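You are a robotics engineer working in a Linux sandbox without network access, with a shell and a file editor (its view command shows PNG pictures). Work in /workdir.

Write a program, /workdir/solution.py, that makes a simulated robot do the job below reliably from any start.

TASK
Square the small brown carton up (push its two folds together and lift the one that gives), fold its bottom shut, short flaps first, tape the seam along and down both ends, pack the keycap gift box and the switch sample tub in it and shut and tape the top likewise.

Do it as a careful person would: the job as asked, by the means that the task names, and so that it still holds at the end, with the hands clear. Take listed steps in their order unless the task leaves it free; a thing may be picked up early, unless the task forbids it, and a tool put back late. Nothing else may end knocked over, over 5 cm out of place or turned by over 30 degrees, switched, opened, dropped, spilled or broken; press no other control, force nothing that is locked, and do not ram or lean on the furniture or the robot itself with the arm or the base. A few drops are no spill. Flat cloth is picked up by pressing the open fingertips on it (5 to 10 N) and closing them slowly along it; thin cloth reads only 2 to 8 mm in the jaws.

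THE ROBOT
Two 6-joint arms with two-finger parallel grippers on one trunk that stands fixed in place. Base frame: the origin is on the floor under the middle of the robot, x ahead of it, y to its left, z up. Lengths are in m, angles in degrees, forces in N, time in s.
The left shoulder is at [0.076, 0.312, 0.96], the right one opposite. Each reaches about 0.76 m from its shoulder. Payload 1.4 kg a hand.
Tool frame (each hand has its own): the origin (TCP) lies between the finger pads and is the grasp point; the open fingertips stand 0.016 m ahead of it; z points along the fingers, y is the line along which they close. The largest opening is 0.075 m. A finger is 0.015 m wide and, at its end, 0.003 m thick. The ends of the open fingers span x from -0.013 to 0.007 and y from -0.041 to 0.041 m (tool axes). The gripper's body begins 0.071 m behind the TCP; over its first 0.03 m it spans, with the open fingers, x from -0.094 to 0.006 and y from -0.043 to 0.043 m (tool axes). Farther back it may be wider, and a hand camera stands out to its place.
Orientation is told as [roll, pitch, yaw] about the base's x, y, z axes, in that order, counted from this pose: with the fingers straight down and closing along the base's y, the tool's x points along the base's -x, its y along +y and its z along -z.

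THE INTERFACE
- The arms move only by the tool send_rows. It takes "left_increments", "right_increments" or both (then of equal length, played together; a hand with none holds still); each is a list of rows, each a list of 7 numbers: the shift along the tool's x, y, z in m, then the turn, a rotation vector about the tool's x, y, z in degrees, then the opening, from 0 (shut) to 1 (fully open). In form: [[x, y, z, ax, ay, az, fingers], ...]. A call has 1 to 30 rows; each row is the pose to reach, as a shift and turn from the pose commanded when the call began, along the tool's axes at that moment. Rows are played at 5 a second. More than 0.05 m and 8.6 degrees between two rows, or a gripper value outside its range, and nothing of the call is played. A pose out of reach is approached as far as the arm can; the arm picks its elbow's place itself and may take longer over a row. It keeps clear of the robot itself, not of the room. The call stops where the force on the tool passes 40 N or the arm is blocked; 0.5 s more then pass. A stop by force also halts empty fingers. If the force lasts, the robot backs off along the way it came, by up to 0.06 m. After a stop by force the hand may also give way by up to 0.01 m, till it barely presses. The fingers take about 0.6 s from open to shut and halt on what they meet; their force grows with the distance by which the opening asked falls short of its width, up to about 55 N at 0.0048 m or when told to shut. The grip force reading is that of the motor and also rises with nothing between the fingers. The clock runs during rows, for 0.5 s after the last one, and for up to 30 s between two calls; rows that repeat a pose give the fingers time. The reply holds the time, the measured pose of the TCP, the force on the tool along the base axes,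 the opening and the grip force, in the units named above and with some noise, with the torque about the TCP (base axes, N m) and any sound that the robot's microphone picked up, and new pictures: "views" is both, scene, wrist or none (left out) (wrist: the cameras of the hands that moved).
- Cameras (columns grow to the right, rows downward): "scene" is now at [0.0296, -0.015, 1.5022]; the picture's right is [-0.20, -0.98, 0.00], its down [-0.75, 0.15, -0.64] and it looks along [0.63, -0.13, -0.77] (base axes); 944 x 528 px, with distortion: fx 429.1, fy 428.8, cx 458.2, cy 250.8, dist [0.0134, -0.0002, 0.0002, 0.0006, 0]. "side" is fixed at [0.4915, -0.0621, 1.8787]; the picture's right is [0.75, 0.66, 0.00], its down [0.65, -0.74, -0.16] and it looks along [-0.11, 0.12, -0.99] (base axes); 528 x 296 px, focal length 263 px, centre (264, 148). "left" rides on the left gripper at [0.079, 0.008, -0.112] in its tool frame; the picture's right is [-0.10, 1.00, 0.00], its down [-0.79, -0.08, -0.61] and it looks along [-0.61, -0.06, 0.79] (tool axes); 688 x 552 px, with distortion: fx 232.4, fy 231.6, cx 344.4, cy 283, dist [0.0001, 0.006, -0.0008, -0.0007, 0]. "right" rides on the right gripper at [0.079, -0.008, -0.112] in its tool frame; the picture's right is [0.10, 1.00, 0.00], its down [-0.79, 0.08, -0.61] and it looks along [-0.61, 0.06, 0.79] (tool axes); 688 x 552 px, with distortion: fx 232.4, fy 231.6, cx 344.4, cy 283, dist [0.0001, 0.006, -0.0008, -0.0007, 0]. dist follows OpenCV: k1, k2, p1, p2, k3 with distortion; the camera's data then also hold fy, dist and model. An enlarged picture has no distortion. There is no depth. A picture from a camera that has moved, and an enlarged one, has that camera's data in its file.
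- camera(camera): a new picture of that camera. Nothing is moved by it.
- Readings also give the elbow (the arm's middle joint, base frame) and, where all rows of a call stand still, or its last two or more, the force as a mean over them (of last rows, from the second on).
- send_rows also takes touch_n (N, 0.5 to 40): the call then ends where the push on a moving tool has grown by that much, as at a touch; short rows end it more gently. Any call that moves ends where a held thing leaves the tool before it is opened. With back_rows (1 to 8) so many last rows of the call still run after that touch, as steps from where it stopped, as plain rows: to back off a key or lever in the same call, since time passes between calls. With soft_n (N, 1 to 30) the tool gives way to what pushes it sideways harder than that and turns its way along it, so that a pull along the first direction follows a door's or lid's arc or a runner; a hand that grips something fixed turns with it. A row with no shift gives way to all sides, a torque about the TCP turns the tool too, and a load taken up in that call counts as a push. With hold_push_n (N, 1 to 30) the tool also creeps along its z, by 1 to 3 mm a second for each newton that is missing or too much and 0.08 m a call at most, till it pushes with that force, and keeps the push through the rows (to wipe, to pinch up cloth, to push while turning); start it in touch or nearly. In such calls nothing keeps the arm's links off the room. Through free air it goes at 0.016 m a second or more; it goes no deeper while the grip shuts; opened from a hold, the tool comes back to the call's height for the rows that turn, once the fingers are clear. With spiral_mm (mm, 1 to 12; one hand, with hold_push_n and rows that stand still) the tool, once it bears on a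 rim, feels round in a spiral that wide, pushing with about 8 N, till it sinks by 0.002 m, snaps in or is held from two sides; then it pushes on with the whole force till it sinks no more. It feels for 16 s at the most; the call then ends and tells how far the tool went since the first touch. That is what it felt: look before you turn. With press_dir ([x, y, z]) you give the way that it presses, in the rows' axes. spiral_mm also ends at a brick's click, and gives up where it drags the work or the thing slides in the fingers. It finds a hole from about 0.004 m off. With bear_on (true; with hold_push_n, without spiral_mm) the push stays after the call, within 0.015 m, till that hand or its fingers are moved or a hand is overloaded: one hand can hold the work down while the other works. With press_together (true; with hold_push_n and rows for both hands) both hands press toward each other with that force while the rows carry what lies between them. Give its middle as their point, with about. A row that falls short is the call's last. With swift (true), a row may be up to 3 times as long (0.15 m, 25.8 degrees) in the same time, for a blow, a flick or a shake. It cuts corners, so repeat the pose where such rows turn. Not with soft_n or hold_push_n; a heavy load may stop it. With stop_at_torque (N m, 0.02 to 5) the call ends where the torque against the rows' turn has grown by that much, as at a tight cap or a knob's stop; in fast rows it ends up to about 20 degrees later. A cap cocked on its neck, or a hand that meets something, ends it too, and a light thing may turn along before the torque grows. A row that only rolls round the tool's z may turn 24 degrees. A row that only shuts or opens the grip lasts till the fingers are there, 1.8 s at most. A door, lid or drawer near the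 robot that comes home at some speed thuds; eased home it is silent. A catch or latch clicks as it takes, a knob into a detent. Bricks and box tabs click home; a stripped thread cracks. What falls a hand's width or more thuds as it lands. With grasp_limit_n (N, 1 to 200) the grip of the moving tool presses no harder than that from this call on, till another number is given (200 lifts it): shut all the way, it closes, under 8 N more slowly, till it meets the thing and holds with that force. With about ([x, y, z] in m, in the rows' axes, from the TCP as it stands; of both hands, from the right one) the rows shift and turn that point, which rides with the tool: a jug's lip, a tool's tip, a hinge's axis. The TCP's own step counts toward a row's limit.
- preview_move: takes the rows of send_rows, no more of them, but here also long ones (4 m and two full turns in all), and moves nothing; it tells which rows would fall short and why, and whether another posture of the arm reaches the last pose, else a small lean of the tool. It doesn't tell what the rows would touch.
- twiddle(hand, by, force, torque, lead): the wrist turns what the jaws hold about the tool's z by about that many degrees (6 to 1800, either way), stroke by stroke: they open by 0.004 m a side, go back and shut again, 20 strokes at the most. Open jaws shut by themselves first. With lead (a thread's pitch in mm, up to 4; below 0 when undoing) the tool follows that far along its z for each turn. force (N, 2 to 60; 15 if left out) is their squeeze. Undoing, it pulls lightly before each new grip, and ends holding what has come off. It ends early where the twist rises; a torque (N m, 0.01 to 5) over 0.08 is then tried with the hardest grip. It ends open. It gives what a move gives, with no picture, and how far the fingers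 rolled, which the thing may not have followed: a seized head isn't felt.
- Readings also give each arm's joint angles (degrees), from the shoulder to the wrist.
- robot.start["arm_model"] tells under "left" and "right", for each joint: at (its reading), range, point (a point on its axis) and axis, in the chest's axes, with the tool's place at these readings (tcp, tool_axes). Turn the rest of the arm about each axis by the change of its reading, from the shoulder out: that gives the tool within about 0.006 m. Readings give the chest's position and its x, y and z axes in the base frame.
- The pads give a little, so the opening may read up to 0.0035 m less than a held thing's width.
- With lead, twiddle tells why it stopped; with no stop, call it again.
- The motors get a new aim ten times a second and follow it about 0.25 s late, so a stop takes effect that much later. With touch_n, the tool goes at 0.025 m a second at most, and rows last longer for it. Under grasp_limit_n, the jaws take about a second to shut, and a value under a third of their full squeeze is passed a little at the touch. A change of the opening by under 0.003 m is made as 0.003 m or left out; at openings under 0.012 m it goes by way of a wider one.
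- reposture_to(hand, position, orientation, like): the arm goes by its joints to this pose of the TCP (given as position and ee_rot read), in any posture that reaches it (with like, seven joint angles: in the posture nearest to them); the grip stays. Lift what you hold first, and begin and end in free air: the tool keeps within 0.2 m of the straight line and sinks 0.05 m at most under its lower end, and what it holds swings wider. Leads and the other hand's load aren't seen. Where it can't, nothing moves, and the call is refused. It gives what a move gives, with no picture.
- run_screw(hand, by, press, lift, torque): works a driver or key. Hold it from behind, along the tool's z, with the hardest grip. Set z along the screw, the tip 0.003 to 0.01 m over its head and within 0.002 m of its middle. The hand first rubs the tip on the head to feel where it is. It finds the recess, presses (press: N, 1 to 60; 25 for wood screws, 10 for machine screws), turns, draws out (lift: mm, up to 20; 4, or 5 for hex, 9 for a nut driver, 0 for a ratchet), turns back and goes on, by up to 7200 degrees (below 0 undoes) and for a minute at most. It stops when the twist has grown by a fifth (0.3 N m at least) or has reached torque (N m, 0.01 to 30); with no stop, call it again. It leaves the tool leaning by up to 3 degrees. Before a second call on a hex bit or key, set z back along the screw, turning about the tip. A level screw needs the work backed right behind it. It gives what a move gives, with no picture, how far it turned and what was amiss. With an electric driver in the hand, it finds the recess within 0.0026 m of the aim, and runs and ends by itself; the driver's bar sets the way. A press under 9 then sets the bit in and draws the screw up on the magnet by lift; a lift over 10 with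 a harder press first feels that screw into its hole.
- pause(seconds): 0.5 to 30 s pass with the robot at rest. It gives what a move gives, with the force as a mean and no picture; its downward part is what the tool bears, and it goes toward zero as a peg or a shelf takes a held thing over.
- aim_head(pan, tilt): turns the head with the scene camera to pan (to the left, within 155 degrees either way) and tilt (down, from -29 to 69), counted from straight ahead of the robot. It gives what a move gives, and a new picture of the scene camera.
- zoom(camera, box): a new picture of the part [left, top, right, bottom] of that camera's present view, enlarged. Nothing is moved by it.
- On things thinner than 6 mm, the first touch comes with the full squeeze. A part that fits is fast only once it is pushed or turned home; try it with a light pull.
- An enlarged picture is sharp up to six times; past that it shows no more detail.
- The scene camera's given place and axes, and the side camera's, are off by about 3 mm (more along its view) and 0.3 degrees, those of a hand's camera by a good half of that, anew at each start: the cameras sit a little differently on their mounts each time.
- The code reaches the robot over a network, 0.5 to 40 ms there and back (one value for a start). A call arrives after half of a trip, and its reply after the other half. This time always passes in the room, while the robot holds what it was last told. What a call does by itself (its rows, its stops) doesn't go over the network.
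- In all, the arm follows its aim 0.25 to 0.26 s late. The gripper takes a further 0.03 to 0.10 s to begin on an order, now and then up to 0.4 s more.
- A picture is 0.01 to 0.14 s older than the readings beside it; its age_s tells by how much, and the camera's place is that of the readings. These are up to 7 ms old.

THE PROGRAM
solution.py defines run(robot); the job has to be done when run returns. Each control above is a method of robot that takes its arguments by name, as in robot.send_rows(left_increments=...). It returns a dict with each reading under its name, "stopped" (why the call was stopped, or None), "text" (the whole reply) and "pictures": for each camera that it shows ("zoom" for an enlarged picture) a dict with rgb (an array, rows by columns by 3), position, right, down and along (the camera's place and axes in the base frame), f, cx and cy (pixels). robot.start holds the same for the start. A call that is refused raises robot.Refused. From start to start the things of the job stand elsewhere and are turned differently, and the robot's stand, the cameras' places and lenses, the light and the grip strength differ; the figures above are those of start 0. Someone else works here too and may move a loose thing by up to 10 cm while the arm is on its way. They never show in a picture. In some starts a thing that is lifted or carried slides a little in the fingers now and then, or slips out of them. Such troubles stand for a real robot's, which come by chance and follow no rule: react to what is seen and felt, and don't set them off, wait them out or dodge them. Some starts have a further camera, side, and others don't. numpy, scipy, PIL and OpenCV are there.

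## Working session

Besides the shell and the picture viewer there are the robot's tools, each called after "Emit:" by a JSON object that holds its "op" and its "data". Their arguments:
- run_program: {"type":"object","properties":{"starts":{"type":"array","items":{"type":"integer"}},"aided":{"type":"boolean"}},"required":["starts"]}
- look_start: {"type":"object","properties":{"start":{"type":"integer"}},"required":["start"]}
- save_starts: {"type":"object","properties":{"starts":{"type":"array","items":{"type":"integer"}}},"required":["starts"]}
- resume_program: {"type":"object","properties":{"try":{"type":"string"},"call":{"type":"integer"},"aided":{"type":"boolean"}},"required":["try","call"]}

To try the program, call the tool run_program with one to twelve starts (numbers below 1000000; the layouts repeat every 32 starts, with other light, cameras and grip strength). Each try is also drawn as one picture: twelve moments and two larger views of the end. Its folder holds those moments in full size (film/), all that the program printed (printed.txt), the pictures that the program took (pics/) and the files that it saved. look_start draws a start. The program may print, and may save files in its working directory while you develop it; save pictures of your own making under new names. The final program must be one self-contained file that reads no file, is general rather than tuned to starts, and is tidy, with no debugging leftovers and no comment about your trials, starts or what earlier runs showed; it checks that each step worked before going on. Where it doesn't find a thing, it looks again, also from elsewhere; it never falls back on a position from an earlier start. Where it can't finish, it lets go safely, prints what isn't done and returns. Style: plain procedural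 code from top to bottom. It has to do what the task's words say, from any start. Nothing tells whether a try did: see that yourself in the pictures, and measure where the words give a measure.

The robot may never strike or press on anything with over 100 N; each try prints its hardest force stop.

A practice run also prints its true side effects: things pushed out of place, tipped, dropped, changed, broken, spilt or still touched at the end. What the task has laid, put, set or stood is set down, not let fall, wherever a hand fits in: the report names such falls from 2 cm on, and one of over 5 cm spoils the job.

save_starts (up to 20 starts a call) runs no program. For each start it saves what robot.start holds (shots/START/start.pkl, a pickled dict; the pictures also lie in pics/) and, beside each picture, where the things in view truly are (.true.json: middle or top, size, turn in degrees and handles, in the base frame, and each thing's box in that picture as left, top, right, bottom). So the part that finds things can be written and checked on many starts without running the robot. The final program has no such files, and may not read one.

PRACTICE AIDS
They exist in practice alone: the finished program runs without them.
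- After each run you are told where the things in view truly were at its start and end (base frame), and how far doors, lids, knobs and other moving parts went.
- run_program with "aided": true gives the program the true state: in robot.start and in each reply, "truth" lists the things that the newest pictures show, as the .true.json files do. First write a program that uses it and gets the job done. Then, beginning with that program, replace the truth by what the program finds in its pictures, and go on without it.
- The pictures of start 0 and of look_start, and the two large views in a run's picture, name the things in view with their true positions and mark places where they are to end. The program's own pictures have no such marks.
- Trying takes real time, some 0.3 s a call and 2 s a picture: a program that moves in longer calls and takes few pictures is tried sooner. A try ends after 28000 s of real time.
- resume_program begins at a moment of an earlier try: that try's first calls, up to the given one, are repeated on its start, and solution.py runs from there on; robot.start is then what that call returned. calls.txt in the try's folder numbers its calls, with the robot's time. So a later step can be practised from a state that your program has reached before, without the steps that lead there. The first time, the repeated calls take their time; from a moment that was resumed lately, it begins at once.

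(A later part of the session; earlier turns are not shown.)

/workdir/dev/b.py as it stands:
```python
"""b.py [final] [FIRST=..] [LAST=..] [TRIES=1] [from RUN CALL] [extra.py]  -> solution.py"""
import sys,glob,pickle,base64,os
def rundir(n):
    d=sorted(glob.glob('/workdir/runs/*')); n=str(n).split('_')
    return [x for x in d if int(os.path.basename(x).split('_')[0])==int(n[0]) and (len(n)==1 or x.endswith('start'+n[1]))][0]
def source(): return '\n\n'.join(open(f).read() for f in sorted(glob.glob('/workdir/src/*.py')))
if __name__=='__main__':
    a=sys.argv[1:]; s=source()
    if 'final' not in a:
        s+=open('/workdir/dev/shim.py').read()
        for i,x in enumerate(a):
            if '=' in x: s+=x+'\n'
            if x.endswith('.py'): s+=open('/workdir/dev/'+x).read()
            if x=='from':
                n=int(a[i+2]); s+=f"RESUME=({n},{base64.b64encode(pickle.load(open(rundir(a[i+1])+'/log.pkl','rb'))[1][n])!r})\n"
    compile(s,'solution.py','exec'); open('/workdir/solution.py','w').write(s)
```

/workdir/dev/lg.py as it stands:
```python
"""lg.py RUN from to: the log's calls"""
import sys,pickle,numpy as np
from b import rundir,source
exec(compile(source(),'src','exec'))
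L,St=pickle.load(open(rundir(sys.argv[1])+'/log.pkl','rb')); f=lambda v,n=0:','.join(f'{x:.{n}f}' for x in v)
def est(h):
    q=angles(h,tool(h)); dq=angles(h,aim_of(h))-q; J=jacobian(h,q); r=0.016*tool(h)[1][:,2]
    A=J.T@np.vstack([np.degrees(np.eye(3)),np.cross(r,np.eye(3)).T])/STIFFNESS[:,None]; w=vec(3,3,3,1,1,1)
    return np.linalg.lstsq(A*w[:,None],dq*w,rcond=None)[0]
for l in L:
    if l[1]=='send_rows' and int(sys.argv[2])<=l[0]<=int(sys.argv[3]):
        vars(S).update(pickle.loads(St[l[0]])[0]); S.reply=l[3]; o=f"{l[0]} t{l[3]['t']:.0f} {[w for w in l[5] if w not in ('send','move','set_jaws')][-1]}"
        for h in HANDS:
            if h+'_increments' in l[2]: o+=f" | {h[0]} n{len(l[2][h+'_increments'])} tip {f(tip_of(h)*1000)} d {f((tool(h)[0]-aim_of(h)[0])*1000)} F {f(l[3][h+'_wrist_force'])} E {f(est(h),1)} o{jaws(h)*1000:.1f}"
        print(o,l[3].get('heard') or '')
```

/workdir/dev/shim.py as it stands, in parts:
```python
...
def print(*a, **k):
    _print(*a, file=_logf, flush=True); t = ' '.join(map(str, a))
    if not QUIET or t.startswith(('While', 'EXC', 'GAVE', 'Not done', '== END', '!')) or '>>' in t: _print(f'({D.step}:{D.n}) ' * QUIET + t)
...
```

Emit:
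{"op": "run_program", "data": {"starts": [3,2,6,9,12,14,22,29], "aided": true}}

```text
start 3: the program ran to its end; ended at 551 s after 252 calls; force stops 0; side effects: none; picture: runs/081_start3/film.png
truly, at the start (base frame, m): small brown carton middle [0.407, -0.033, 0.742], turned -95.0 degrees; keycap gift box middle [0.382, 0.204, 0.758], turned -169.0 degrees; small brown carton inside top [0.363, -0.029, 0.818], turned -95.0 degrees; switch sample tub middle [0.513, 0.301, 0.761], turned 41.0 degrees; folded green t-shirt middle [0.386, 0.564, 0.77], turned -89.0 degrees; folded green t-shirt middle [0.383, 0.555, 0.75], turned -91.0 degrees; teal tape gun middle [0.473, -0.458, 0.769], turned -2.0 degrees; small brown carton right bottom flap middle [0.306, -0.21, 0.744], turned to -0.0 degrees (shut 90.0, open 0.0); small brown carton right wall middle [0.391, -0.218, 0.744], turned to 2.0 degrees (shut 90.0, open 0.0); small brown carton back bottom flap middle [0.306, -0.175, 0.751], turned to 0.0 degrees (shut 90.0, open 0.0); small brown carton back wall middle [0.394, -0.183, 0.751], turned to 178.0 degrees (shut 90.0, open 0.0); small brown carton back top flap middle [0.483, -0.19, 0.751], turned to 0.0 degrees (shut 90.0, open 0.0)
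truly, at the end (base frame, m): small brown carton middle [0.398, -0.02, 0.866], turned -69.0 degrees; keycap gift box middle [0.339, 0.264, 0.758], turned 180.0 degrees; small brown carton inside top [0.469, 0.008, 0.913], turned -69.0 degrees; switch sample tub middle [0.513, 0.301, 0.761], turned 41.0 degrees; teal tape gun middle [0.458, -0.446, 0.767], turned 125.0 degrees; folded green t-shirt middle [0.386, 0.564, 0.77], turned -89.0 degrees; folded green t-shirt middle [0.383, 0.555, 0.75], turned -91.0 degrees; small brown carton right wall middle [0.512, -0.099, 0.868], turned to 87.5 degrees (shut 90.0, open 0.0); small brown carton right bottom flap middle [0.499, -0.063, 0.914], turned to 91.4 degrees (shut 90.0, open 0.0); small brown carton front bottom flap middle [0.433, -0.007, 0.918], turned to 90.4 degrees (shut 90.0, open 0.0); small brown carton right top flap middle [0.513, -0.099, 0.783], turned to 0.0 degrees (shut 90.0, open 0.0)
truly, parts that move: small brown carton right bottom flap turns from 90 (shut) to 0 (open) degrees: -0 at the start, -0 to 149.5 on the way, 91.4 at the end; small brown carton right wall turns from 90 (shut) to 0 (open) degrees: 2 at the start, 2 to 91.2 on the way, 87.5 at the end; small brown carton back bottom flap turns from 90 (shut) to 0 (open) degrees: 0 at the start, -16.9 to 90.4 on the way, 90.4 at the end; small brown carton back wall turns from 90 (shut) to 0 (open) degrees: 178 at the start, 45 to 178 on the way, 92.5 at the end; small brown carton back top flap turns from 90 (shut) to 0 (open) degrees: 0 at the start, -4.5 to 3.9 on the way, 0.7 at the end; small brown carton left wall turns from 90 (shut) to 0 (open) degrees: 2 at the start, 2 to 135 on the way, 87.5 at the end; small brown carton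 left bottom flap turns from 90 (shut) to 0 (open) degrees: 0 at the start, 0 to 154.1 on the way, 92.9 at the end; small brown carton front bottom flap turns from 90 (shut) to 0 (open) degrees: 0 at the start, -4.2 to 90.4 on the way, 90.4 at the end
(7:192) While shutting and taping the bottom: no tape was laid on the first end.
(7:233) While shutting and taping the bottom: the left hand cannot reach.
(7:235) [235] >> stopped in row 14 (right hand): the held thing left the tool; the commanded pose is now the measured one ['stopped in row 14 (right hand): the held thing left the tool; the commanded pose is now the measured one']
(7:235) While letting go: a move fell short (stopped in row 14 (right hand): the held thing left the tool; the commanded pose is now the measured one).
(7:252) While shutting and taping the bottom: the gun is not to be seen.
(7:252) GAVE UP

start 2: the program ran to its end; ended at 920 s after 426 calls; force stops 0; side effects: none; picture: runs/081_start2/film.png
truly, at the start (base frame, m): small brown carton middle [0.405, -0.025, 0.742], turned -90.0 degrees; keycap gift box middle [0.365, 0.177, 0.758], turned -178.0 degrees; small brown carton inside top [0.36, -0.025, 0.818], turned -90.0 degrees; switch sample tub middle [0.477, 0.259, 0.761], turned 26.0 degrees; folded green t-shirt middle [0.386, 0.564, 0.77], turned -89.0 degrees; small brown carton front bottom flap middle [0.316, -0.025, 0.742], turned to 0.0 degrees (shut 90.0, open 0.0); folded green t-shirt middle [0.383, 0.555, 0.75], turned -91.0 degrees; small brown carton left bottom flap middle [0.32, 0.01, 0.748], turned to 0.0 degrees (shut 90.0, open 0.0); small brown carton back bottom flap middle [0.316, -0.175, 0.751], turned to 0.0 degrees (shut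 90.0, open 0.0); small brown carton left wall middle [0.405, 0.01, 0.748], turned to 2.0 degrees (shut 90.0, open 0.0); small brown carton back wall middle [0.405, -0.175, 0.751], turned to 178.0 degrees (shut 90.0, open 0.0); small brown carton front top flap middle [0.494, -0.025, 0.742], turned to 0.0 degrees (shut 90.0, open 0.0); small brown carton left top flap middle [0.49, 0.01, 0.748], turned to 0.0 degrees (shut 90.0, open 0.0); small brown carton back top flap middle [0.494, -0.175, 0.751], turned to 0.0 degrees (shut 90.0, open 0.0); macro pad leaflet middle [0.671, -0.15, 0.873], turned 90.0 degrees; green t-shirt middle [0.454, 0.9, 0.742], its own corners (two of the hem, then the upper outer ends) [[0.272, 0.765, 0.742], [0.272, 1.034, 0.745], [0.542, 1.109, 0.743], [0.542, 0.691, 0.743]], the middle of its top edge [0.615, 0.9, 0.742], 100% lying open
truly, at the end (base frame, m): small brown carton middle [0.476, -0.116, 0.792], turned -53.0 degrees; keycap gift box middle [0.452, -0.138, 0.765], turned 126.0 degrees; switch sample tub middle [0.399, -0.182, 0.765], turned -73.0 degrees; teal tape gun middle [0.442, -0.441, 0.769], turned 10.0 degrees; folded green t-shirt middle [0.386, 0.564, 0.77], turned -89.0 degrees; small brown carton back top flap middle [0.388, -0.191, 0.843], turned to 90.3 degrees (shut 90.0, open 0.0); small brown carton right top flap middle [0.46, -0.225, 0.837], turned to 92.5 degrees (shut 90.0, open 0.0); small brown carton back wall middle [0.357, -0.214, 0.792], turned to 92.6 degrees (shut 90.0, open 0.0); folded green t-shirt middle [0.383, 0.555, 0.75], turned -91.0 degrees; small brown carton right wall middle [0.484, -0.255, 0.792], turned to 87.4 degrees (shut 90.0, open 0.0); small brown carton front top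 flap middle [0.446, -0.139, 0.843], turned to 90.4 degrees (shut 90.0, open 0.0); small brown carton back bottom flap middle [0.388, -0.191, 0.742], turned to 90.0 degrees (shut 90.0, open 0.0); small brown carton left top flap middle [0.374, -0.105, 0.837], turned to 92.7 degrees (shut 90.0, open 0.0); small brown carton left wall middle [0.349, -0.076, 0.792], turned to 87.4 degrees (shut 90.0, open 0.0); small brown carton front bottom flap middle [0.446, -0.139, 0.742], turned to 90.0 degrees (shut 90.0, open 0.0); small brown carton left bottom flap middle [0.374, -0.105, 0.745], turned to 89.7 degrees (shut 90.0, open 0.0)
truly, parts that move: small brown carton front bottom flap turns from 90 (shut) to 0 (open) degrees: 0 at the start, -3.4 to 90.4 on the way, 90 at the end; small brown carton left bottom flap turns from 90 (shut) to 0 (open) degrees: 0 at the start, 0 to 155.1 on the way, 89.7 at the end; small brown carton back bottom flap turns from 90 (shut) to 0 (open) degrees: 0 at the start, -23.6 to 90.4 on the way, 90 at the end; small brown carton left wall turns from 90 (shut) to 0 (open) degrees: 2 at the start, 2 to 135 on the way, 87.4 at the end; small brown carton back wall turns from 90 (shut) to 0 (open) degrees: 178 at the start, 45 to 178 on the way, 92.6 at the end; small brown carton front top flap turns from 90 (shut) to 0 (open) degrees: 0 at the start, -7.5 to 90.4 on the way, 90.4 at the end; small brown carton left top flap turns from 90 (shut) to 0 (open) degrees: 0 at the start, 0 to 153.6 on the way, 92.7 at the end; small brown carton back top flap turns from 90 (shut) to 0 (open) degrees: 0 at the start, -4.8 to 90.4 on the way, 90.3 at the end
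(12:328) ! in carton gift box [ 45.  -3. -27.] y-1 n328 tub [-23.  -5. -27.] y-20 n328 Kbf=90 fbf=90 lbf=90 rbf=90 ltf=93 rtf=93 Kw=93 lw=87 rw=87
(16:426) == END [426] t920

start 6: the program ran to its end; ended at 531 s after 244 calls; force stops 0; side effects: none; picture: runs/081_start6/film.png
truly, at the start (base frame, m): small brown carton middle [0.492, -0.089, 0.742], turned -73.0 degrees; keycap gift box middle [0.525, 0.163, 0.758], turned -159.0 degrees; small brown carton inside top [0.45, -0.102, 0.818], turned -73.0 degrees; switch sample tub middle [0.67, 0.019, 0.761], turned 27.0 degrees; small brown carton front bottom flap middle [0.407, -0.115, 0.742], turned to 0.0 degrees (shut 90.0, open 0.0); small brown carton left bottom flap middle [0.401, -0.08, 0.748], turned to 0.0 degrees (shut 90.0, open 0.0); small brown carton back bottom flap middle [0.451, -0.259, 0.751], turned to 0.0 degrees (shut 90.0, open 0.0); small brown carton left wall middle [0.482, -0.056, 0.748], turned to 2.0 degrees (shut 90.0, open 0.0); small brown carton back wall middle [0.536, -0.233, 0.751], turned to 178.0 degrees (shut 90.0, open 0.0); small brown carton left top flap middle [0.564, -0.031, 0.748], turned to 0.0 degrees (shut 90.0, open 0.0); small brown carton front top flap middle [0.578, -0.064, 0.742], turned to 0.0 degrees (shut 90.0, open 0.0); small brown carton back top flap middle [0.621, -0.207, 0.751], turned to 0.0 degrees (shut 90.0, open 0.0); folded green t-shirt middle [0.536, 0.414, 0.77], turned -89.0 degrees; folded green t-shirt middle [0.533, 0.405, 0.75], turned -91.0 degrees
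truly, at the end (base frame, m): small brown carton middle [0.536, -0.136, 0.866], turned -61.0 degrees; keycap gift box middle [0.456, 0.267, 0.758], turned -180.0 degrees; small brown carton inside top [0.603, -0.098, 0.911], turned -61.0 degrees; switch sample tub middle [0.559, 0.263, 0.761], turned 57.0 degrees; folded green t-shirt middle [0.536, 0.414, 0.77], turned -89.0 degrees; folded green t-shirt middle [0.533, 0.405, 0.75], turned -91.0 degrees; teal tape gun middle [0.495, -0.629, 0.769], turned 48.0 degrees
truly, parts that move: small brown carton front bottom flap turns from 90 (shut) to 0 (open) degrees: 0 at the start, -1.9 to 90.4 on the way, 53.3 at the end; small brown carton left bottom flap turns from 90 (shut) to 0 (open) degrees: 0 at the start, 0 to 151.8 on the way, 90.9 at the end; small brown carton back bottom flap turns from 90 (shut) to 0 (open) degrees: 0 at the start, -8.9 to 90.4 on the way, 52.9 at the end; small brown carton left wall turns from 90 (shut) to 0 (open) degrees: 2 at the start, 2 to 135 on the way, 89.8 at the end; small brown carton back wall turns from 90 (shut) to 0 (open) degrees: 178 at the start, 45 to 178 on the way, 90.2 at the end; small brown carton left top flap turns from 90 (shut) to 0 (open) degrees: 0 at the start, 0 to 1.4 on the way, 1.3 at the end; small brown carton front top flap turns from 90 (shut) to 0 (open) degrees: 0 at the start, -4.1 to 7.4 on the way, -1.4 at the end; small brown carton back top flap turns from 90 (shut) to 0 (open) degrees: 0 at the start, -4.5 to 4.7 on the way, 1.4 at the end
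(7:219) [219] >> stopped in row 7 (right hand): the held thing left the tool; the commanded pose is now the measured one ['stopped in row 7 (right hand): the held thing left the tool; the commanded pose is now the measured one']
(7:219) While shutting and taping the bottom: a move fell short (stopped in row 7 (right hand): the held thing left the tool; the commanded pose is now the measured one).
(7:235) While shutting and taping the bottom: the right hand cannot reach.
(7:240) While shutting and taping the bottom: the right hand cannot reach.
(7:244) GAVE UP

start 9: the program ran to its end; ended at 931 s after 440 calls; force stops 0; side effects: none; picture: runs/081_start9/film.png
truly, at the start (base frame, m): keycap gift box middle [0.455, 0.164, 0.758], turned -170.0 degrees; small brown carton inside top [0.442, -0.122, 0.818], turned -98.0 degrees; switch sample tub middle [0.575, 0.036, 0.761], turned 82.0 degrees; small brown carton back bottom flap middle [0.378, -0.265, 0.751], turned to 0.0 degrees (shut 90.0, open 0.0); small brown carton front bottom flap middle [0.398, -0.116, 0.742], turned to 0.0 degrees (shut 90.0, open 0.0); small brown carton left bottom flap middle [0.407, -0.082, 0.748], turned to 0.0 degrees (shut 90.0, open 0.0); small brown carton back wall middle [0.466, -0.277, 0.751], turned to 178.0 degrees (shut 90.0, open 0.0); small brown carton left wall middle [0.491, -0.094, 0.748], turned to 2.0 degrees (shut 90.0, open 0.0); small brown carton back top flap middle [0.553, -0.289, 0.751], turned to 0.0 degrees (shut 90.0, open 0.0); small brown carton front top flap middle [0.574, -0.141, 0.742], turned to 0.0 degrees (shut 90.0, open 0.0); small brown carton left top flap middle [0.575, -0.105, 0.748], turned to 0.0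 degrees (shut 90.0, open 0.0); folded green t-shirt middle [0.486, 0.464, 0.77], turned -89.0 degrees; folded green t-shirt middle [0.483, 0.455, 0.75], turned -91.0 degrees
truly, at the end (base frame, m): small brown carton middle [0.497, -0.048, 0.792], turned -38.0 degrees; keycap gift box middle [0.476, -0.074, 0.765], turned 143.0 degrees; small brown carton inside top [0.45, -0.108, 0.748], turned -38.0 degrees; switch sample tub middle [0.438, -0.133, 0.765], turned 42.0 degrees; folded green t-shirt middle [0.486, 0.464, 0.77], turned -89.0 degrees; folded green t-shirt middle [0.483, 0.455, 0.75], turned -91.0 degrees; small brown carton back wall middle [0.407, -0.173, 0.792], turned to 92.4 degrees (shut 90.0, open 0.0); small brown carton back top flap middle [0.431, -0.143, 0.843], turned to 90.4 degrees (shut 90.0, open 0.0); small brown carton right top flap middle [0.51, -0.157, 0.837], turned to 93.2 degrees (shut 90.0, open 0.0); teal tape gun middle [0.554, -0.553, 0.769], turned 15.0 degrees; small brown carton right wall middle [0.541, -0.179, 0.792], turned to 87.6 degrees (shut 90.0, open 0.0); small brown carton left top flap middle [0.395, -0.064, 0.837], turned to 93.2 degrees (shut 90.0, open 0.0); small brown carton back bottom flap middle [0.431, -0.143, 0.742], turned to 90.0 degrees (shut 90.0, open 0.0); small brown carton front top flap middle [0.473, -0.078, 0.843], turned to 90.4 degrees (shut 90.0, open 0.0); small brown carton left wall middle [0.364, -0.042, 0.792], turned to 87.6 degrees (shut 90.0, open 0.0)
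truly, parts that move: small brown carton back bottom flap turns from 90 (shut) to 0 (open) degrees: 0 at the start, -12.4 to 90.4 on the way, 90 at the end; small brown carton front bottom flap turns from 90 (shut) to 0 (open) degrees: 0 at the start, -1.6 to 90.4 on the way, 90 at the end; small brown carton left bottom flap turns from 90 (shut) to 0 (open) degrees: 0 at the start, 0 to 155.7 on the way, 89.7 at the end; small brown carton back wall turns from 90 (shut) to 0 (open) degrees: 178 at the start, 45 to 178 on the way, 92.4 at the end; small brown carton left wall turns from 90 (shut) to 0 (open) degrees: 2 at the start, 2 to 135 on the way, 87.6 at the end; small brown carton back top flap turns from 90 (shut) to 0 (open) degrees: 0 at the start, -4.6 to 90.4 on the way, 90.4 at the end; small brown carton front top flap turns from 90 (shut) to 0 (open) degrees: 0 at the start, -19.7 to 90.4 on the way, 90.4 at the end; small brown carton left top flap turns from 90 (shut) to 0 (open) degrees: 0 at the start, 0 to 154.5 on the way, 93.2 at the end
(12:342) ! in carton gift box [ 44.  -0. -27.] y2 n342 tub [-25.  -7. -27.] y82 n342 Kbf=90 fbf=90 lbf=90 rbf=90 ftf=-6 ltf=93 rtf=94 Kw=92 lw=88 rw=88
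(16:440) == END [440] t931

start 12: the program ran to its end; ended at 968 s after 449 calls; force stops 0; side effects: none; picture: runs/081_start12/film.png
truly, at the start (base frame, m): small brown carton middle [0.474, -0.109, 0.742], turned -98.0 degrees; keycap gift box middle [0.605, 0.106, 0.758], turned 85.0 degrees; small brown carton inside top [0.43, -0.103, 0.818], turned -98.0 degrees; switch sample tub middle [0.49, 0.088, 0.761], turned -166.0 degrees; small brown carton back bottom flap middle [0.366, -0.246, 0.751], turned to 0.0 degrees (shut 90.0, open 0.0); small brown carton front bottom flap middle [0.386, -0.097, 0.742], turned to 0.0 degrees (shut 90.0, open 0.0); small brown carton left bottom flap middle [0.395, -0.063, 0.748], turned to 0.0 degrees (shut 90.0, open 0.0); small brown carton back wall middle [0.454, -0.258, 0.751], turned to 178.0 degrees (shut 90.0, open 0.0); small brown carton left wall middle [0.479, -0.075, 0.748], turned to 2.0 degrees (shut 90.0, open 0.0); small brown carton back top flap middle [0.542, -0.27, 0.751], turned to 0.0 degrees (shut 90.0, open 0.0); small brown carton front top flap middle [0.562, -0.121, 0.742], turned to 0.0 degrees (shut 90.0, open 0.0); small brown carton left top flap middle [0.563, -0.086, 0.748], turned to 0.0 degrees (shut 90.0, open 0.0); folded green t-shirt middle [0.486, 0.414, 0.77], turned -89.0 degrees; folded green t-shirt middle [0.483, 0.405, 0.75], turned -91.0 degrees; mould leaflet middle [0.771, 0.26, 0.873], turned 90.0 degrees
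truly, at the end (base frame, m): small brown carton middle [0.49, -0.048, 0.792], turned -37.0 degrees; keycap gift box middle [0.472, -0.077, 0.765], turned -36.0 degrees; small brown carton inside top [0.444, -0.11, 0.748], turned -37.0 degrees; switch sample tub middle [0.438, -0.134, 0.765], turned 97.0 degrees; folded green t-shirt middle [0.486, 0.414, 0.77], turned -89.0 degrees; folded green t-shirt middle [0.483, 0.405, 0.75], turned -91.0 degrees; small brown carton back wall middle [0.404, -0.175, 0.792], turned to 92.6 degrees (shut 90.0, open 0.0); small brown carton back top flap middle [0.427, -0.144, 0.843], turned to 90.3 degrees (shut 90.0, open 0.0); small brown carton right top flap middle [0.505, -0.157, 0.838], turned to 91.8 degrees (shut 90.0, open 0.0); teal tape gun middle [0.524, -0.579, 0.769], turned 0.0 degrees; small brown carton left top flap middle [0.389, -0.066, 0.838], turned to 91.2 degrees (shut 90.0, open 0.0); small brown carton right wall middle [0.537, -0.178, 0.792], turned to 87.4 degrees (shut 90.0, open 0.0); small brown carton back bottom flap middle [0.427, -0.144, 0.742], turned to 90.0 degrees (shut 90.0, open 0.0); small brown carton front top flap middle [0.467, -0.079, 0.843], turned to 90.3 degrees (shut 90.0, open 0.0); small brown carton left wall middle [0.357, -0.045, 0.792], turned to 87.4 degrees (shut 90.0, open 0.0)
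truly, parts that move: small brown carton back bottom flap turns from 90 (shut) to 0 (open) degrees: 0 at the start, -11 to 90.4 on the way, 90 at the end; small brown carton front bottom flap turns from 90 (shut) to 0 (open) degrees: 0 at the start, -1.5 to 90.4 on the way, 90 at the end; small brown carton left bottom flap turns from 90 (shut) to 0 (open) degrees: 0 at the start, 0 to 154.2 on the way, 89.7 at the end; small brown carton back wall turns from 90 (shut) to 0 (open) degrees: 178 at the start, 45 to 178 on the way, 92.6 at the end; small brown carton left wall turns from 90 (shut) to 0 (open) degrees: 2 at the start, 2 to 135 on the way, 87.4 at the end; small brown carton back top flap turns from 90 (shut) to 0 (open) degrees: 0 at the start, -4 to 90.4 on the way, 90.3 at the end; small brown carton front top flap turns from 90 (shut) to 0 (open) degrees: 0 at the start, -8.2 to 90.4 on the way, 90.3 at the end; small brown carton left top flap turns from 90 (shut) to 0 (open) degrees: 0 at the start, 0 to 151.2 on the way, 91.2 at the end
(12:351) ! in carton gift box [ 42.  -3. -27.] y1 n351 tub [-23. -10. -27.] y-46 n351 Kbf=90 fbf=90 lbf=90 rbf=90 ltf=91 rtf=92 Kw=93 lw=87 rw=87
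(16:449) == END [449] t968

start 14: the program ran to its end; ended at 940 s after 442 calls; force stops 0; side effects: none; picture: runs/081_start14/film.png
truly, at the start (base frame, m): small brown carton middle [0.405, -0.125, 0.742], turned -90.0 degrees; keycap gift box middle [0.445, 0.097, 0.758], turned -132.0 degrees; small brown carton inside top [0.36, -0.125, 0.818], turned -90.0 degrees; switch sample tub middle [0.281, 0.104, 0.761], turned 153.0 degrees; small brown carton back bottom flap middle [0.316, -0.275, 0.751], turned to 0.0 degrees (shut 90.0, open 0.0); small brown carton left bottom flap middle [0.32, -0.09, 0.748], turned to 0.0 degrees (shut 90.0, open 0.0); small brown carton back wall middle [0.405, -0.275, 0.751], turned to 178.0 degrees (shut 90.0, open 0.0); small brown carton front bottom flap middle [0.316, -0.125, 0.742], turned to 0.0 degrees (shut 90.0, open 0.0); small brown carton left wall middle [0.405, -0.09, 0.748], turned to 2.0 degrees (shut 90.0, open 0.0); small brown carton back top flap middle [0.494, -0.275, 0.751], turned to 0.0 degrees (shut 90.0, open 0.0); small brown carton left top flap middle [0.49, -0.09, 0.748], turned to 0.0 degrees (shut 90.0, open 0.0); small brown carton front top flap middle [0.494, -0.125, 0.742], turned to 0.0 degrees (shut 90.0, open 0.0); macro pad leaflet middle [0.671, -0.25, 0.873], turned 90.0 degrees; folded green t-shirt middle [0.386, 0.464, 0.77], turned -89.0 degrees; teal tape gun middle [0.444, -0.541, 0.769], turned 10.0 degrees; folded green t-shirt middle [0.383, 0.455, 0.75], turned -91.0 degrees
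truly, at the end (base frame, m): small brown carton middle [0.481, -0.106, 0.792], turned -51.0 degrees; keycap gift box middle [0.455, -0.126, 0.765], turned 129.0 degrees; small brown carton inside top [0.421, -0.154, 0.748], turned -51.0 degrees; switch sample tub middle [0.402, -0.172, 0.765], turned 101.0 degrees; folded green t-shirt middle [0.386, 0.464, 0.77], turned -89.0 degrees; folded green t-shirt middle [0.383, 0.455, 0.75], turned -91.0 degrees; small brown carton back top flap middle [0.394, -0.183, 0.843], turned to 90.3 degrees (shut 90.0, open 0.0); small brown carton back wall middle [0.365, -0.207, 0.792], turned to 92.6 degrees (shut 90.0, open 0.0); teal tape gun middle [0.439, -0.539, 0.769], turned 9.0 degrees; small brown carton right top flap middle [0.467, -0.215, 0.838], turned to 91.8 degrees (shut 90.0, open 0.0); small brown carton right wall middle [0.492, -0.244, 0.792], turned to 87.4 degrees (shut 90.0, open 0.0); small brown carton front top flap middle [0.451, -0.13, 0.843], turned to 90.4 degrees (shut 90.0, open 0.0); small brown carton back bottom flap middle [0.394, -0.183, 0.742], turned to 90.0 degrees (shut 90.0, open 0.0); small brown carton left top flap middle [0.378, -0.098, 0.838], turned to 92.2 degrees (shut 90.0, open 0.0); small brown carton left wall middle [0.353, -0.069, 0.792], turned to 87.4 degrees (shut 90.0, open 0.0); small brown carton front bottom flap middle [0.451, -0.13, 0.742], turned to 90.0 degrees (shut 90.0, open 0.0)
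truly, parts that move: small brown carton back bottom flap turns from 90 (shut) to 0 (open) degrees: 0 at the start, -11.5 to 90.4 on the way, 90 at the end; small brown carton left bottom flap turns from 90 (shut) to 0 (open) degrees: 0 at the start, 0 to 153.8 on the way, 89.7 at the end; small brown carton back wall turns from 90 (shut) to 0 (open) degrees: 178 at the start, 45 to 178 on the way, 92.6 at the end; small brown carton front bottom flap turns from 90 (shut) to 0 (open) degrees: 0 at the start, -1.3 to 90.4 on the way, 90 at the end; small brown carton left wall turns from 90 (shut) to 0 (open) degrees: 2 at the start, 2 to 135 on the way, 87.4 at the end; small brown carton back top flap turns from 90 (shut) to 0 (open) degrees: 0 at the start, -3.6 to 90.4 on the way, 90.3 at the end; small brown carton left top flap turns from 90 (shut) to 0 (open) degrees: 0 at the start, 0 to 153.1 on the way, 92.2 at the end; small brown carton front top flap turns from 90 (shut) to 0 (open) degrees: 0 at the start, -7.6 to 90.4 on the way, 90.4 at the end
(12:345) ! in carton gift box [ 44.   1. -27.] y0 n345 tub [-24.  -3. -27.] y-27 n345 Kbf=90 fbf=90 lbf=90 rbf=90 ltf=92 rtf=92 Kw=93 lw=87 rw=87
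(16:442) == END [442] t940

start 22: the program ran to its end; ended at 138 s after 83 calls; force stops 2, the hardest at 44 N; side effects: none; picture: runs/081_start22/film.png
truly, at the start (base frame, m): small brown carton middle [0.497, -0.07, 0.742], turned -72.0 degrees; keycap gift box middle [0.467, 0.147, 0.758], turned 178.0 degrees; small brown carton inside top [0.455, -0.084, 0.818], turned -72.0 degrees; switch sample tub middle [0.68, 0.023, 0.761], turned 140.0 degrees; folded green t-shirt middle [0.486, 0.464, 0.77], turned -89.0 degrees; folded green t-shirt middle [0.483, 0.455, 0.75], turned -91.0 degrees; small brown carton front bottom flap middle [0.413, -0.098, 0.742], turned to 0.0 degrees (shut 90.0, open 0.0); small brown carton left bottom flap middle [0.406, -0.063, 0.748], turned to 0.0 degrees (shut 90.0, open 0.0); small brown carton back bottom flap middle [0.46, -0.24, 0.751], turned to 0.0 degrees (shut 90.0, open 0.0); small brown carton left wall middle [0.486, -0.036, 0.748], turned to 2.0 degrees (shut 90.0, open 0.0); small brown carton back wall middle [0.545, -0.212, 0.751], turned to 178.0 degrees (shut 90.0, open 0.0); green t-shirt middle [0.554, 0.8, 0.742], its own corners (two of the hem, then the upper outer ends) [[0.372, 0.665, 0.742], [0.372, 0.934, 0.745], [0.642, 1.009, 0.743], [0.642, 0.591, 0.743]], the middle of its top edge [0.715, 0.8, 0.742], 100% lying open; small brown carton left top flap middle [0.567, -0.01, 0.748], turned to 0.0 degrees (shut 90.0, open 0.0); small brown carton front top flap middle [0.582, -0.042, 0.742], turned to 0.0 degrees (shut 90.0, open 0.0); small brown carton back top flap middle [0.629, -0.184, 0.751], turned to 0.0 degrees (shut 90.0, open 0.0)
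truly, at the end (base frame, m): small brown carton middle [0.497, -0.07, 0.742], turned -72.0 degrees; keycap gift box middle [0.408, 0.265, 0.758], turned 180.0 degrees; small brown carton inside top [0.455, -0.084, 0.818], turned -72.0 degrees; switch sample tub middle [0.514, 0.262, 0.761], turned -176.0 degrees; folded green t-shirt middle [0.486, 0.464, 0.77], turned -89.0 degrees; folded green t-shirt middle [0.483, 0.455, 0.75], turned -91.0 degrees
truly, parts that move: small brown carton front bottom flap turns from 90 (shut) to 0 (open) degrees: 0 at the start, 0 to 0 on the way, 0 at the end; small brown carton left bottom flap turns from 90 (shut) to 0 (open) degrees: 0 at the start, 0 to 0 on the way, 0 at the end; small brown carton back bottom flap turns from 90 (shut) to 0 (open) degrees: 0 at the start, 0 to 0 on the way, 0 at the end; small brown carton left wall turns from 90 (shut) to 0 (open) degrees: 2 at the start, 2 to 2 on the way, 2 at the end; small brown carton back wall turns from 90 (shut) to 0 (open) degrees: 178 at the start, 178 to 178 on the way, 178 at the end; small brown carton left top flap turns from 90 (shut) to 0 (open) degrees: 0 at the start, 0 to 0 on the way, 0 at the end; small brown carton front top flap turns from 90 (shut) to 0 (open) degrees: 0 at the start, 0 to 0 on the way, 0 at the end; small brown carton back top flap turns from 90 (shut) to 0 (open) degrees: 0 at the start, 0 to 0 on the way, 0 at the end
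(1:62) [62] >> stopped in row 3 (left hand): the force on the tool passed its limit at 43 N (the readings are from after the stop); the commanded pose is now the measured one ['stopped in row 3 (left hand): the force on the tool passed its limit at 43 N (the readings are from after the stop); the commanded pose is now the measured one']
(1:62) While making room: a move fell short (stopped in row 3 (left hand): the force on the tool passed its limit at 43 N (the readings are from after the stop); the commanded pose is now the measured one).
(1:63) [63] >> stopped in row 2 (left hand): the force on the tool passed its limit at 44 N (the readings are from after the stop); the commanded pose is now the measured one ['stopped in row 2 (left hand): the force on the tool passed its limit at 44 N (the readings are from after the stop); the commanded pose is now the measured one']
(1:63) While letting go: a move fell short (stopped in row 2 (left hand): the force on the tool passed its limit at 44 N (the readings are from after the stop); the commanded pose is now the measured one).
(1:72) While making room: the tub is not to be seen.
(1:80) While making room: the tub is not to be seen.
(1:83) GAVE UP

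start 29: the program ran to its end; ended at 940 s after 445 calls; force stops 1, the hardest at 40 N; side effects: none; picture: runs/081_start29/film.png
truly, at the start (base frame, m): small brown carton middle [0.438, -0.132, 0.742], turned -93.0 degrees; keycap gift box middle [0.434, 0.082, 0.758], turned 84.0 degrees; small brown carton inside top [0.394, -0.13, 0.818], turned -93.0 degrees; switch sample tub middle [0.636, 0.043, 0.761], turned -69.0 degrees; small brown carton back bottom flap middle [0.343, -0.278, 0.751], turned to 0.0 degrees (shut 90.0, open 0.0); small brown carton front bottom flap middle [0.35, -0.128, 0.742], turned to 0.0 degrees (shut 90.0, open 0.0); small brown carton left bottom flap middle [0.355, -0.093, 0.748], turned to 0.0 degrees (shut 90.0, open 0.0); small brown carton back wall middle [0.432, -0.282, 0.751], turned to 178.0 degrees (shut 90.0, open 0.0); small brown carton left wall middle [0.44, -0.097, 0.748], turned to 2.0 degrees (shut 90.0, open 0.0); folded green t-shirt middle [0.436, 0.464, 0.77], turned -89.0 degrees; folded green t-shirt middle [0.433, 0.455, 0.75], turned -91.0 degrees; small brown carton back top flap middle [0.52, -0.286, 0.751], turned to 0.0 degrees (shut 90.0, open 0.0); small brown carton front top flap middle [0.527, -0.136, 0.742], turned to 0.0 degrees (shut 90.0, open 0.0); small brown carton left top flap middle [0.525, -0.101, 0.748], turned to 0.0 degrees (shut 90.0, open 0.0); macro pad leaflet middle [0.721, -0.25, 0.873], turned 90.0 degrees; teal tape gun middle [0.472, -0.571, 0.769], turned 4.0 degrees
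truly, at the end (base frame, m): small brown carton middle [0.489, -0.073, 0.792], turned -45.0 degrees; keycap gift box middle [0.471, -0.098, 0.765], turned 136.0 degrees; small brown carton inside top [0.434, -0.127, 0.748], turned -45.0 degrees; switch sample tub middle [0.421, -0.148, 0.765], turned -113.0 degrees; folded green t-shirt middle [0.436, 0.464, 0.77], turned -89.0 degrees; folded green t-shirt middle [0.433, 0.455, 0.75], turned -91.0 degrees; small brown carton back top flap middle [0.412, -0.159, 0.843], turned to 90.3 degrees (shut 90.0, open 0.0); small brown carton back wall middle [0.385, -0.186, 0.792], turned to 92.6 degrees (shut 90.0, open 0.0); small brown carton right top flap middle [0.488, -0.183, 0.838], turned to 92.0 degrees (shut 90.0, open 0.0); teal tape gun middle [0.468, -0.573, 0.769], turned 4.0 degrees; small brown carton right wall middle [0.516, -0.209, 0.792], turned to 87.4 degrees (shut 90.0, open 0.0); small brown carton left top flap middle [0.386, -0.076, 0.838], turned to 91.6 degrees (shut 90.0, open 0.0); small brown carton back bottom flap middle [0.412, -0.159, 0.742], turned to 90.0 degrees (shut 90.0, open 0.0); small brown carton front top flap middle [0.462, -0.1, 0.843], turned to 90.3 degrees (shut 90.0, open 0.0); small brown carton left wall middle [0.358, -0.05, 0.792], turned to 87.4 degrees (shut 90.0, open 0.0); small brown carton left bottom flap middle [0.386, -0.076, 0.745], turned to 89.7 degrees (shut 90.0, open 0.0)
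truly, parts that move: small brown carton back bottom flap turns from 90 (shut) to 0 (open) degrees: 0 at the start, -12 to 90.4 on the way, 90 at the end; small brown carton front bottom flap turns from 90 (shut) to 0 (open) degrees: 0 at the start, -1 to 90.4 on the way, 90 at the end; small brown carton left bottom flap turns from 90 (shut) to 0 (open) degrees: 0 at the start, 0 to 153.7 on the way, 89.7 at the end; small brown carton back wall turns from 90 (shut) to 0 (open) degrees: 178 at the start, 45 to 178 on the way, 92.6 at the end; small brown carton left wall turns from 90 (shut) to 0 (open) degrees: 2 at the start, 2 to 135 on the way, 87.4 at the end; small brown carton back top flap turns from 90 (shut) to 0 (open) degrees: 0 at the start, -4.5 to 90.4 on the way, 90.3 at the end; small brown carton front top flap turns from 90 (shut) to 0 (open) degrees: 0 at the start, -8.6 to 90.4 on the way, 90.3 at the end; small brown carton left top flap turns from 90 (shut) to 0 (open) degrees: 0 at the start, 0 to 151.9 on the way, 91.6 at the end
(1:46) [46] >> stopped in row 4 (left hand): the held thing left the tool; the commanded pose is now the measured one ['stopped in row 4 (left hand): the held thing left the tool; the commanded pose is now the measured one']
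(1:46) While making room: a move fell short (stopped in row 4 (left hand): the held thing left the tool; the commanded pose is now the measured one).
(1:47) [47] >> stopped in row 5 (left hand): the force on the tool passed its limit at 40 N (the readings are from after the stop); the commanded pose is now the measured one ['stopped in row 5 (left hand): the force on the tool passed its limit at 40 N (the readings are from after the stop); the commanded pose is now the measured one']
(1:47) While letting go: a move fell short (stopped in row 5 (left hand): the force on the tool passed its limit at 40 N (the readings are from after the stop); the commanded pose is now the measured one).
(12:347) ! in carton gift box [ 46.  -5. -27.] y1 n347 tub [-24.  -6. -27.] y-67 n347 Kbf=90 fbf=90 lbf=90 rbf=90 ltf=92 rtf=92 Kw=93 lw=87 rw=87
(16:445) == END [445] t940
```

```bash
cd /workdir; python3 dev/lg.py 81_3 176 196 | cut -c1-130; sed -n '/== 7 /,$p' runs/081_start3/log.txt | cut -c1-150; python3 dev/lg.py 81_6 186 224 | cut -c1-130
```

```text
177 t388 travel | l n24 tip 368,-112,991 d -0,-0,1 F 2,-2,1 E 0.1,0.1,-0.7 o75.1 
178 t394 fold_long_flaps | l n17 tip 351,-111,916 d -1,-20,14 F -1,-3,11 E 2.2,1.9,-5.8 o37.5 
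179 t396 fold_long_flaps | l n6 tip 348,-108,909 d 10,-35,26 F -2,1,24 E 2.3,1.7,-12.6 o37.5 
181 t400 travel | r n19 tip 377,-496,815 d -1,0,1 F -1,-0,2 E 1.0,0.4,-1.3 o44.6 
183 t402 grip_gun | r n5 tip 377,-496,754 d -1,-0,0 F -1,-0,0 E 0.8,0.5,-1.0 o44.6 
184 t404 shut_on | r n1 tip 377,-498,753 d -0,-2,-0 F 1,0,0 E 0.4,0.3,-0.4 o21.9 
185 t406 take_gun | r n6 tip 378,-498,834 d -9,-4,-9 F 1,-1,-5 E 1.2,1.2,4.0 o21.9 
186 t413 travel | r n30 tip 460,-252,1204 d -4,-1,-18 F -0,-0,-2 E 1.9,0.7,3.1 o21.9 
187 t414 travel | r n3 tip 512,-267,1137 d -5,-1,-14 F -5,0,-8 E 0.8,0.1,2.9 o21.9 
188 t415 roll_to | r n3 tip 516,-274,1126 d -6,-1,-13 F 1,-0,-3 E 1.8,0.8,2.1 o21.9 
189 t418 roll_to | r n14 tip 522,-281,1048 d -6,-0,-13 F -0,-1,-2 E 0.3,0.1,2.9 o21.9 
190 t420 roll_to | r n8 tip 510,-271,1041 d 14,-19,-3 F 3,-4,-5 E -4.4,4.4,2.2 o21.9 
191 t422 roll_to | r n7 tip 513,-270,1077 d 14,-19,-4 F 0,-3,-6 E -5.1,3.7,2.6 o21.9 
192 t424 roll_to | r n6 tip 517,-271,1090 d -4,-3,-11 F -4,2,-7 E 1.7,1.6,2.0 o21.9 
193 t426 set_down | r n9 tip 511,-270,1169 d -5,2,-2 F -4,1,-7 E 1.9,1.1,-1.3 o21.9 
194 t433 travel | r n30 tip 402,-495,840 d 15,-1,-3 F -2,3,-3 E -11.7,-4.0,15.2 o21.9 
195 t434 travel | r n1 tip 402,-495,840 d 15,-1,-3 F -2,2,-3 E -11.7,-4.1,15.1 o21.9 
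196 t435 lay_gun_down | r n5 tip 406,-496,774 d 19,-3,-1 F -2,2,-2 E -12.8,-4.9,16.9 o21.9 
== 7 [146] t311 shutting and taping the bottom
[147] carton 420,-154 y38 f2 n-3 v.98 e.57 c.84 T 416,-159,866 y38 t90 lbf=93 rbf=90 Kw=93 lw=87 rw=87
[154] carton 421,-154 y37 f1 n14 v.98 e.61 c.85 T 417,-159,866 y37 t90 fbf=16 lbf=93 rbf=90 Kw=93 lw=87 rw=87
[161] carton 421,-154 y36 f20 n14 v1.00 e.61 c.82 T 417,-157,866 y37 t90 Kbf=17 fbf=16 lbf=93 rbf=90 Kw=92 lw=88 rw=88
[164] carton 421,-154 y36 v.92 e.59 c.76 T 417,-157,866 y37 t90 Kbf=17 fbf=16 lbf=93 rbf=90 Kw=92 lw=88 rw=88
[176] carton 409,-162 y38 f34 n45 v1.00 e.55 c.82 T 406,-165,866 y39 t90 Kbf=32 fbf=43 lbf=93 rbf=90 Kw=93 lw=87 rw=87
[180] gun 404,-462 y28 v1.00 e.81 c.90 T 403,-470,769 y29
[182] w gun 410,-472 y37 v.44 e.75 c.44 T 403,-470,769 y29
While shutting and taping the bottom: no tape was laid on the first end.
[208] carton 440,-39 y22 f51 n77 v1.00 e.23 c.73 T 445,-33,866 y12 t90 Kbf=42 fbf=36 lbf=93 rbf=90 Kw=93 lw=87 rw=87
[211] carton 446,-30 y12 f43 n71 v1.00 e.73 c.71 T 445,-33,866 y12 t90 Kbf=42 fbf=36 lbf=93 rbf=90 Kw=93 lw=87 rw=87
[215] gun 422,-458 y29 v1.00 e.82 c.90
[217] w gun 427,-465 y34 v.45 e.75 c.45 T 421,-466,769 y29
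While shutting and taping the bottom: the left hand cannot reach.
[235] >> stopped in row 14 (right hand): the held thing left the tool; the commanded pose is now the measured one ['stopped in row 14 (right hand): th
While letting go: a move fell short (stopped in row 14 (right hand): the held thing left the tool; the commanded pose is now the measured one).
[243] carton 444,-7 y13 f91 n92 v1.00 e.66 c.64 T 444,-10,866 y13 t90 Kbf=90 fbf=90 lbf=93 rbf=91 Kw=92 lw=88 rw=88
[247] gun 500,-554 y45 v.48 e.17 c.22 T 458,-446,767 y125 t176
[250] gun 456,-520 y5 v1.00 e.30 c.15 T 458,-446,767 y125 t176
[252] w gun 475,-380 y-15 v.58 e.56 c.01 T 458,-446,767 y125 t176
While shutting and taping the bottom: the gun is not to be seen.
GAVE UP
186 t396 travel | l n19 tip 304,420,1003 d 0,-1,-1 F 3,1,2 E -0.4,-0.0,1.9 o33.8 
188 t402 travel | l n16 tip 491,-22,1005 d -2,1,0 F -4,3,-1 E 0.3,-0.3,-0.8 o44.8 
189 t405 break_crease | l n5 tip 527,-48,941 d -0,-0,-2 F 4,-3,2 E -0.4,0.3,1.1 o11.0 
190 t406 shut_on | l n1 tip 527,-49,943 d 0,-1,0 F 3,-3,2 E 0.1,-0.1,-0.1 o3.0 
191 t410 break_crease | l n15 tip 523,-57,943 d 1,-2,1 F 2,-3,2 E -0.3,0.2,-0.3 o3.0 
192 t412 break_crease | l n6 tip 467,-42,1008 d 1,-1,-3 F 0,-0,-2 E -1.7,0.6,2.0 o34.0 
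193 t416 travel | l n19 tip 303,421,1003 d -0,-0,-1 F 0,1,0 E -0.1,-0.2,1.8 o34.0 
195 t422 travel | l n16 tip 524,-27,1023 d -0,1,-0 F 3,-1,1 E 0.1,-0.4,-0.5 o0.0 
196 t425 travel | r n15 tip 433,-185,1025 d -0,-1,1 F -3,0,-2 E 0.3,0.8,-1.4 o0.0 
198 t428 fold_pair | l n4 tip 517,-37,968 d 0,1,-2 F 5,-3,1 E -0.3,0.6,1.1 o0.0 | r n4 tip 440,-176,972 d -2,-1,0 F 4,0,1 E 0.3,0.
199 t428 push_through | l n2 tip 501,-52,964 d 5,4,1 F 6,1,3 E -0.8,-1.6,-0.6 o0.0 | r n2 tip 456,-159,967 d -6,-4,-1 F -8,-2,-2 E
200 t430 push_through | l n2 tip 495,-58,960 d 12,3,5 F 8,-1,6 E -1.9,-2.0,-2.1 o0.0 | r n2 tip 462,-153,963 d -11,-5,-1 F -4,-3,2
201 t431 push_through | l n2 tip 494,-60,956 d 12,1,8 F -3,6,2 E -1.3,-2.0,-3.4 o0.0 | r n2 tip 465,-148,958 d -7,-1,3 F -1,-2,6 E
202 t432 push_through | l n2 tip 495,-60,947 d 15,3,7 F -2,7,4 E -2.3,-2.2,-3.3 o0.0 | r n2 tip 467,-146,949 d -4,1,4 F -6,-2,5 E 
203 t432 push_through | l n2 tip 490,-67,941 d 16,3,10 F -4,9,7 E -2.0,-2.9,-5.0 o0.0 | r n2 tip 468,-145,940 d -3,1,4 F -3,-2,5 E
204 t434 push_through | l n2 tip 486,-72,932 d 14,-1,10 F 6,0,9 E -1.6,-2.1,-4.7 o0.0 | r n2 tip 470,-142,930 d -1,2,5 F 1,-2,7 E 
205 t435 push_through | l n3 tip 484,-74,922 d 10,-5,11 F 0,1,9 E -0.9,-0.5,-4.8 o0.0 | r n3 tip 471,-141,918 d 3,4,5 F 5,1,5 E -0
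206 t438 fold_pair | l n12 tip 524,-29,996 d -1,0,-1 F 7,-4,3 E -0.5,0.6,0.7 o0.0 | r n12 tip 435,-183,996 d 0,-0,-1 F 0,0,-2 E -0
207 t442 travel | l n16 tip 304,422,1003 d 1,1,-1 F 4,1,2 E -0.3,-0.1,2.6 o0.0 
208 t444 travel | r n8 tip 304,-421,1004 d 1,-1,-1 F -0,0,-1 E -0.2,0.1,1.4 o0.0 
210 t450 travel | l n22 tip 427,-72,991 d -1,-0,1 F 1,-0,2 E 0.3,-0.2,-1.0 o75.0 
211 t456 fold_long_flaps | l n17 tip 422,-67,918 d 14,-14,16 F -0,-0,11 E -0.3,0.6,-6.3 o38.4 
212 t458 fold_long_flaps | l n6 tip 419,-65,911 d 26,-27,28 F -1,1,24 E -0.1,0.6,-12.8 o38.4 
214 t463 travel | r n19 tip 451,-640,813 d -0,1,-1 F -4,6,2 E -0.2,-0.1,0.5 o45.0 
217 t465 grip_gun | r n5 tip 452,-642,755 d -0,-1,1 F -1,-0,1 E 0.4,0.2,-0.5 o45.0 
218 t467 shut_on | r n1 tip 452,-642,754 d 1,-1,0 F 0,-1,1 E -0.1,0.0,0.0 o21.9 
219 t470 take_gun | r n7 tip 459,-637,842 d 0,0,0 F -1,-1,0 E 0.0,0.0,0.0 o0.0 
220 t471 back_away | l n3 tip 411,-61,945 d -2,2,-6 F 0,-2,-0 E -0.6,0.8,3.8 o37.8 
221 t472 back_away | l n3 tip 394,-45,971 d -6,6,-9 F 2,-0,-1 E 0.3,-0.3,3.8 o37.8 
222 t473 release | r n1 tip 459,-637,843 d 0,-0,1 F 1,-1,1 E 0.4,0.1,-0.5 o61.7 
223 t474 back_away | r n3 tip 448,-643,873 d -0,0,-1 F -3,6,-1 E -0.2,-0.1,0.4 o61.7 
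224 t475 back_away | r n3 tip 438,-649,907 d -0,-1,-0 F -1,2,-1 E 0.2,0.3,-0.1 o61.7 
```

```bash
cd /workdir && python3 - <<'E'
import glob,cv2,numpy as np
a=[cv2.resize(cv2.imread(f),(500,280)) for s in (3,6) for f in sorted(glob.glob(f'/workdir/runs/081_start{s}/film/*.png'))[-3:]]
print([f[-12:] for s in (3,6) for f in sorted(glob.glob(f'/workdir/runs/081_start{s}/film/*.png'))[-3:]])
cv2.imwrite('/workdir/tmp/m.jpg',np.vstack([np.hstack(a[:3]),np.hstack(a[3:])]))
E
```

```text
['/09_381s.png', '/10_448s.png', '/11_551s.png', '/09_356s.png', '/10_450s.png', '/11_531s.png']
```

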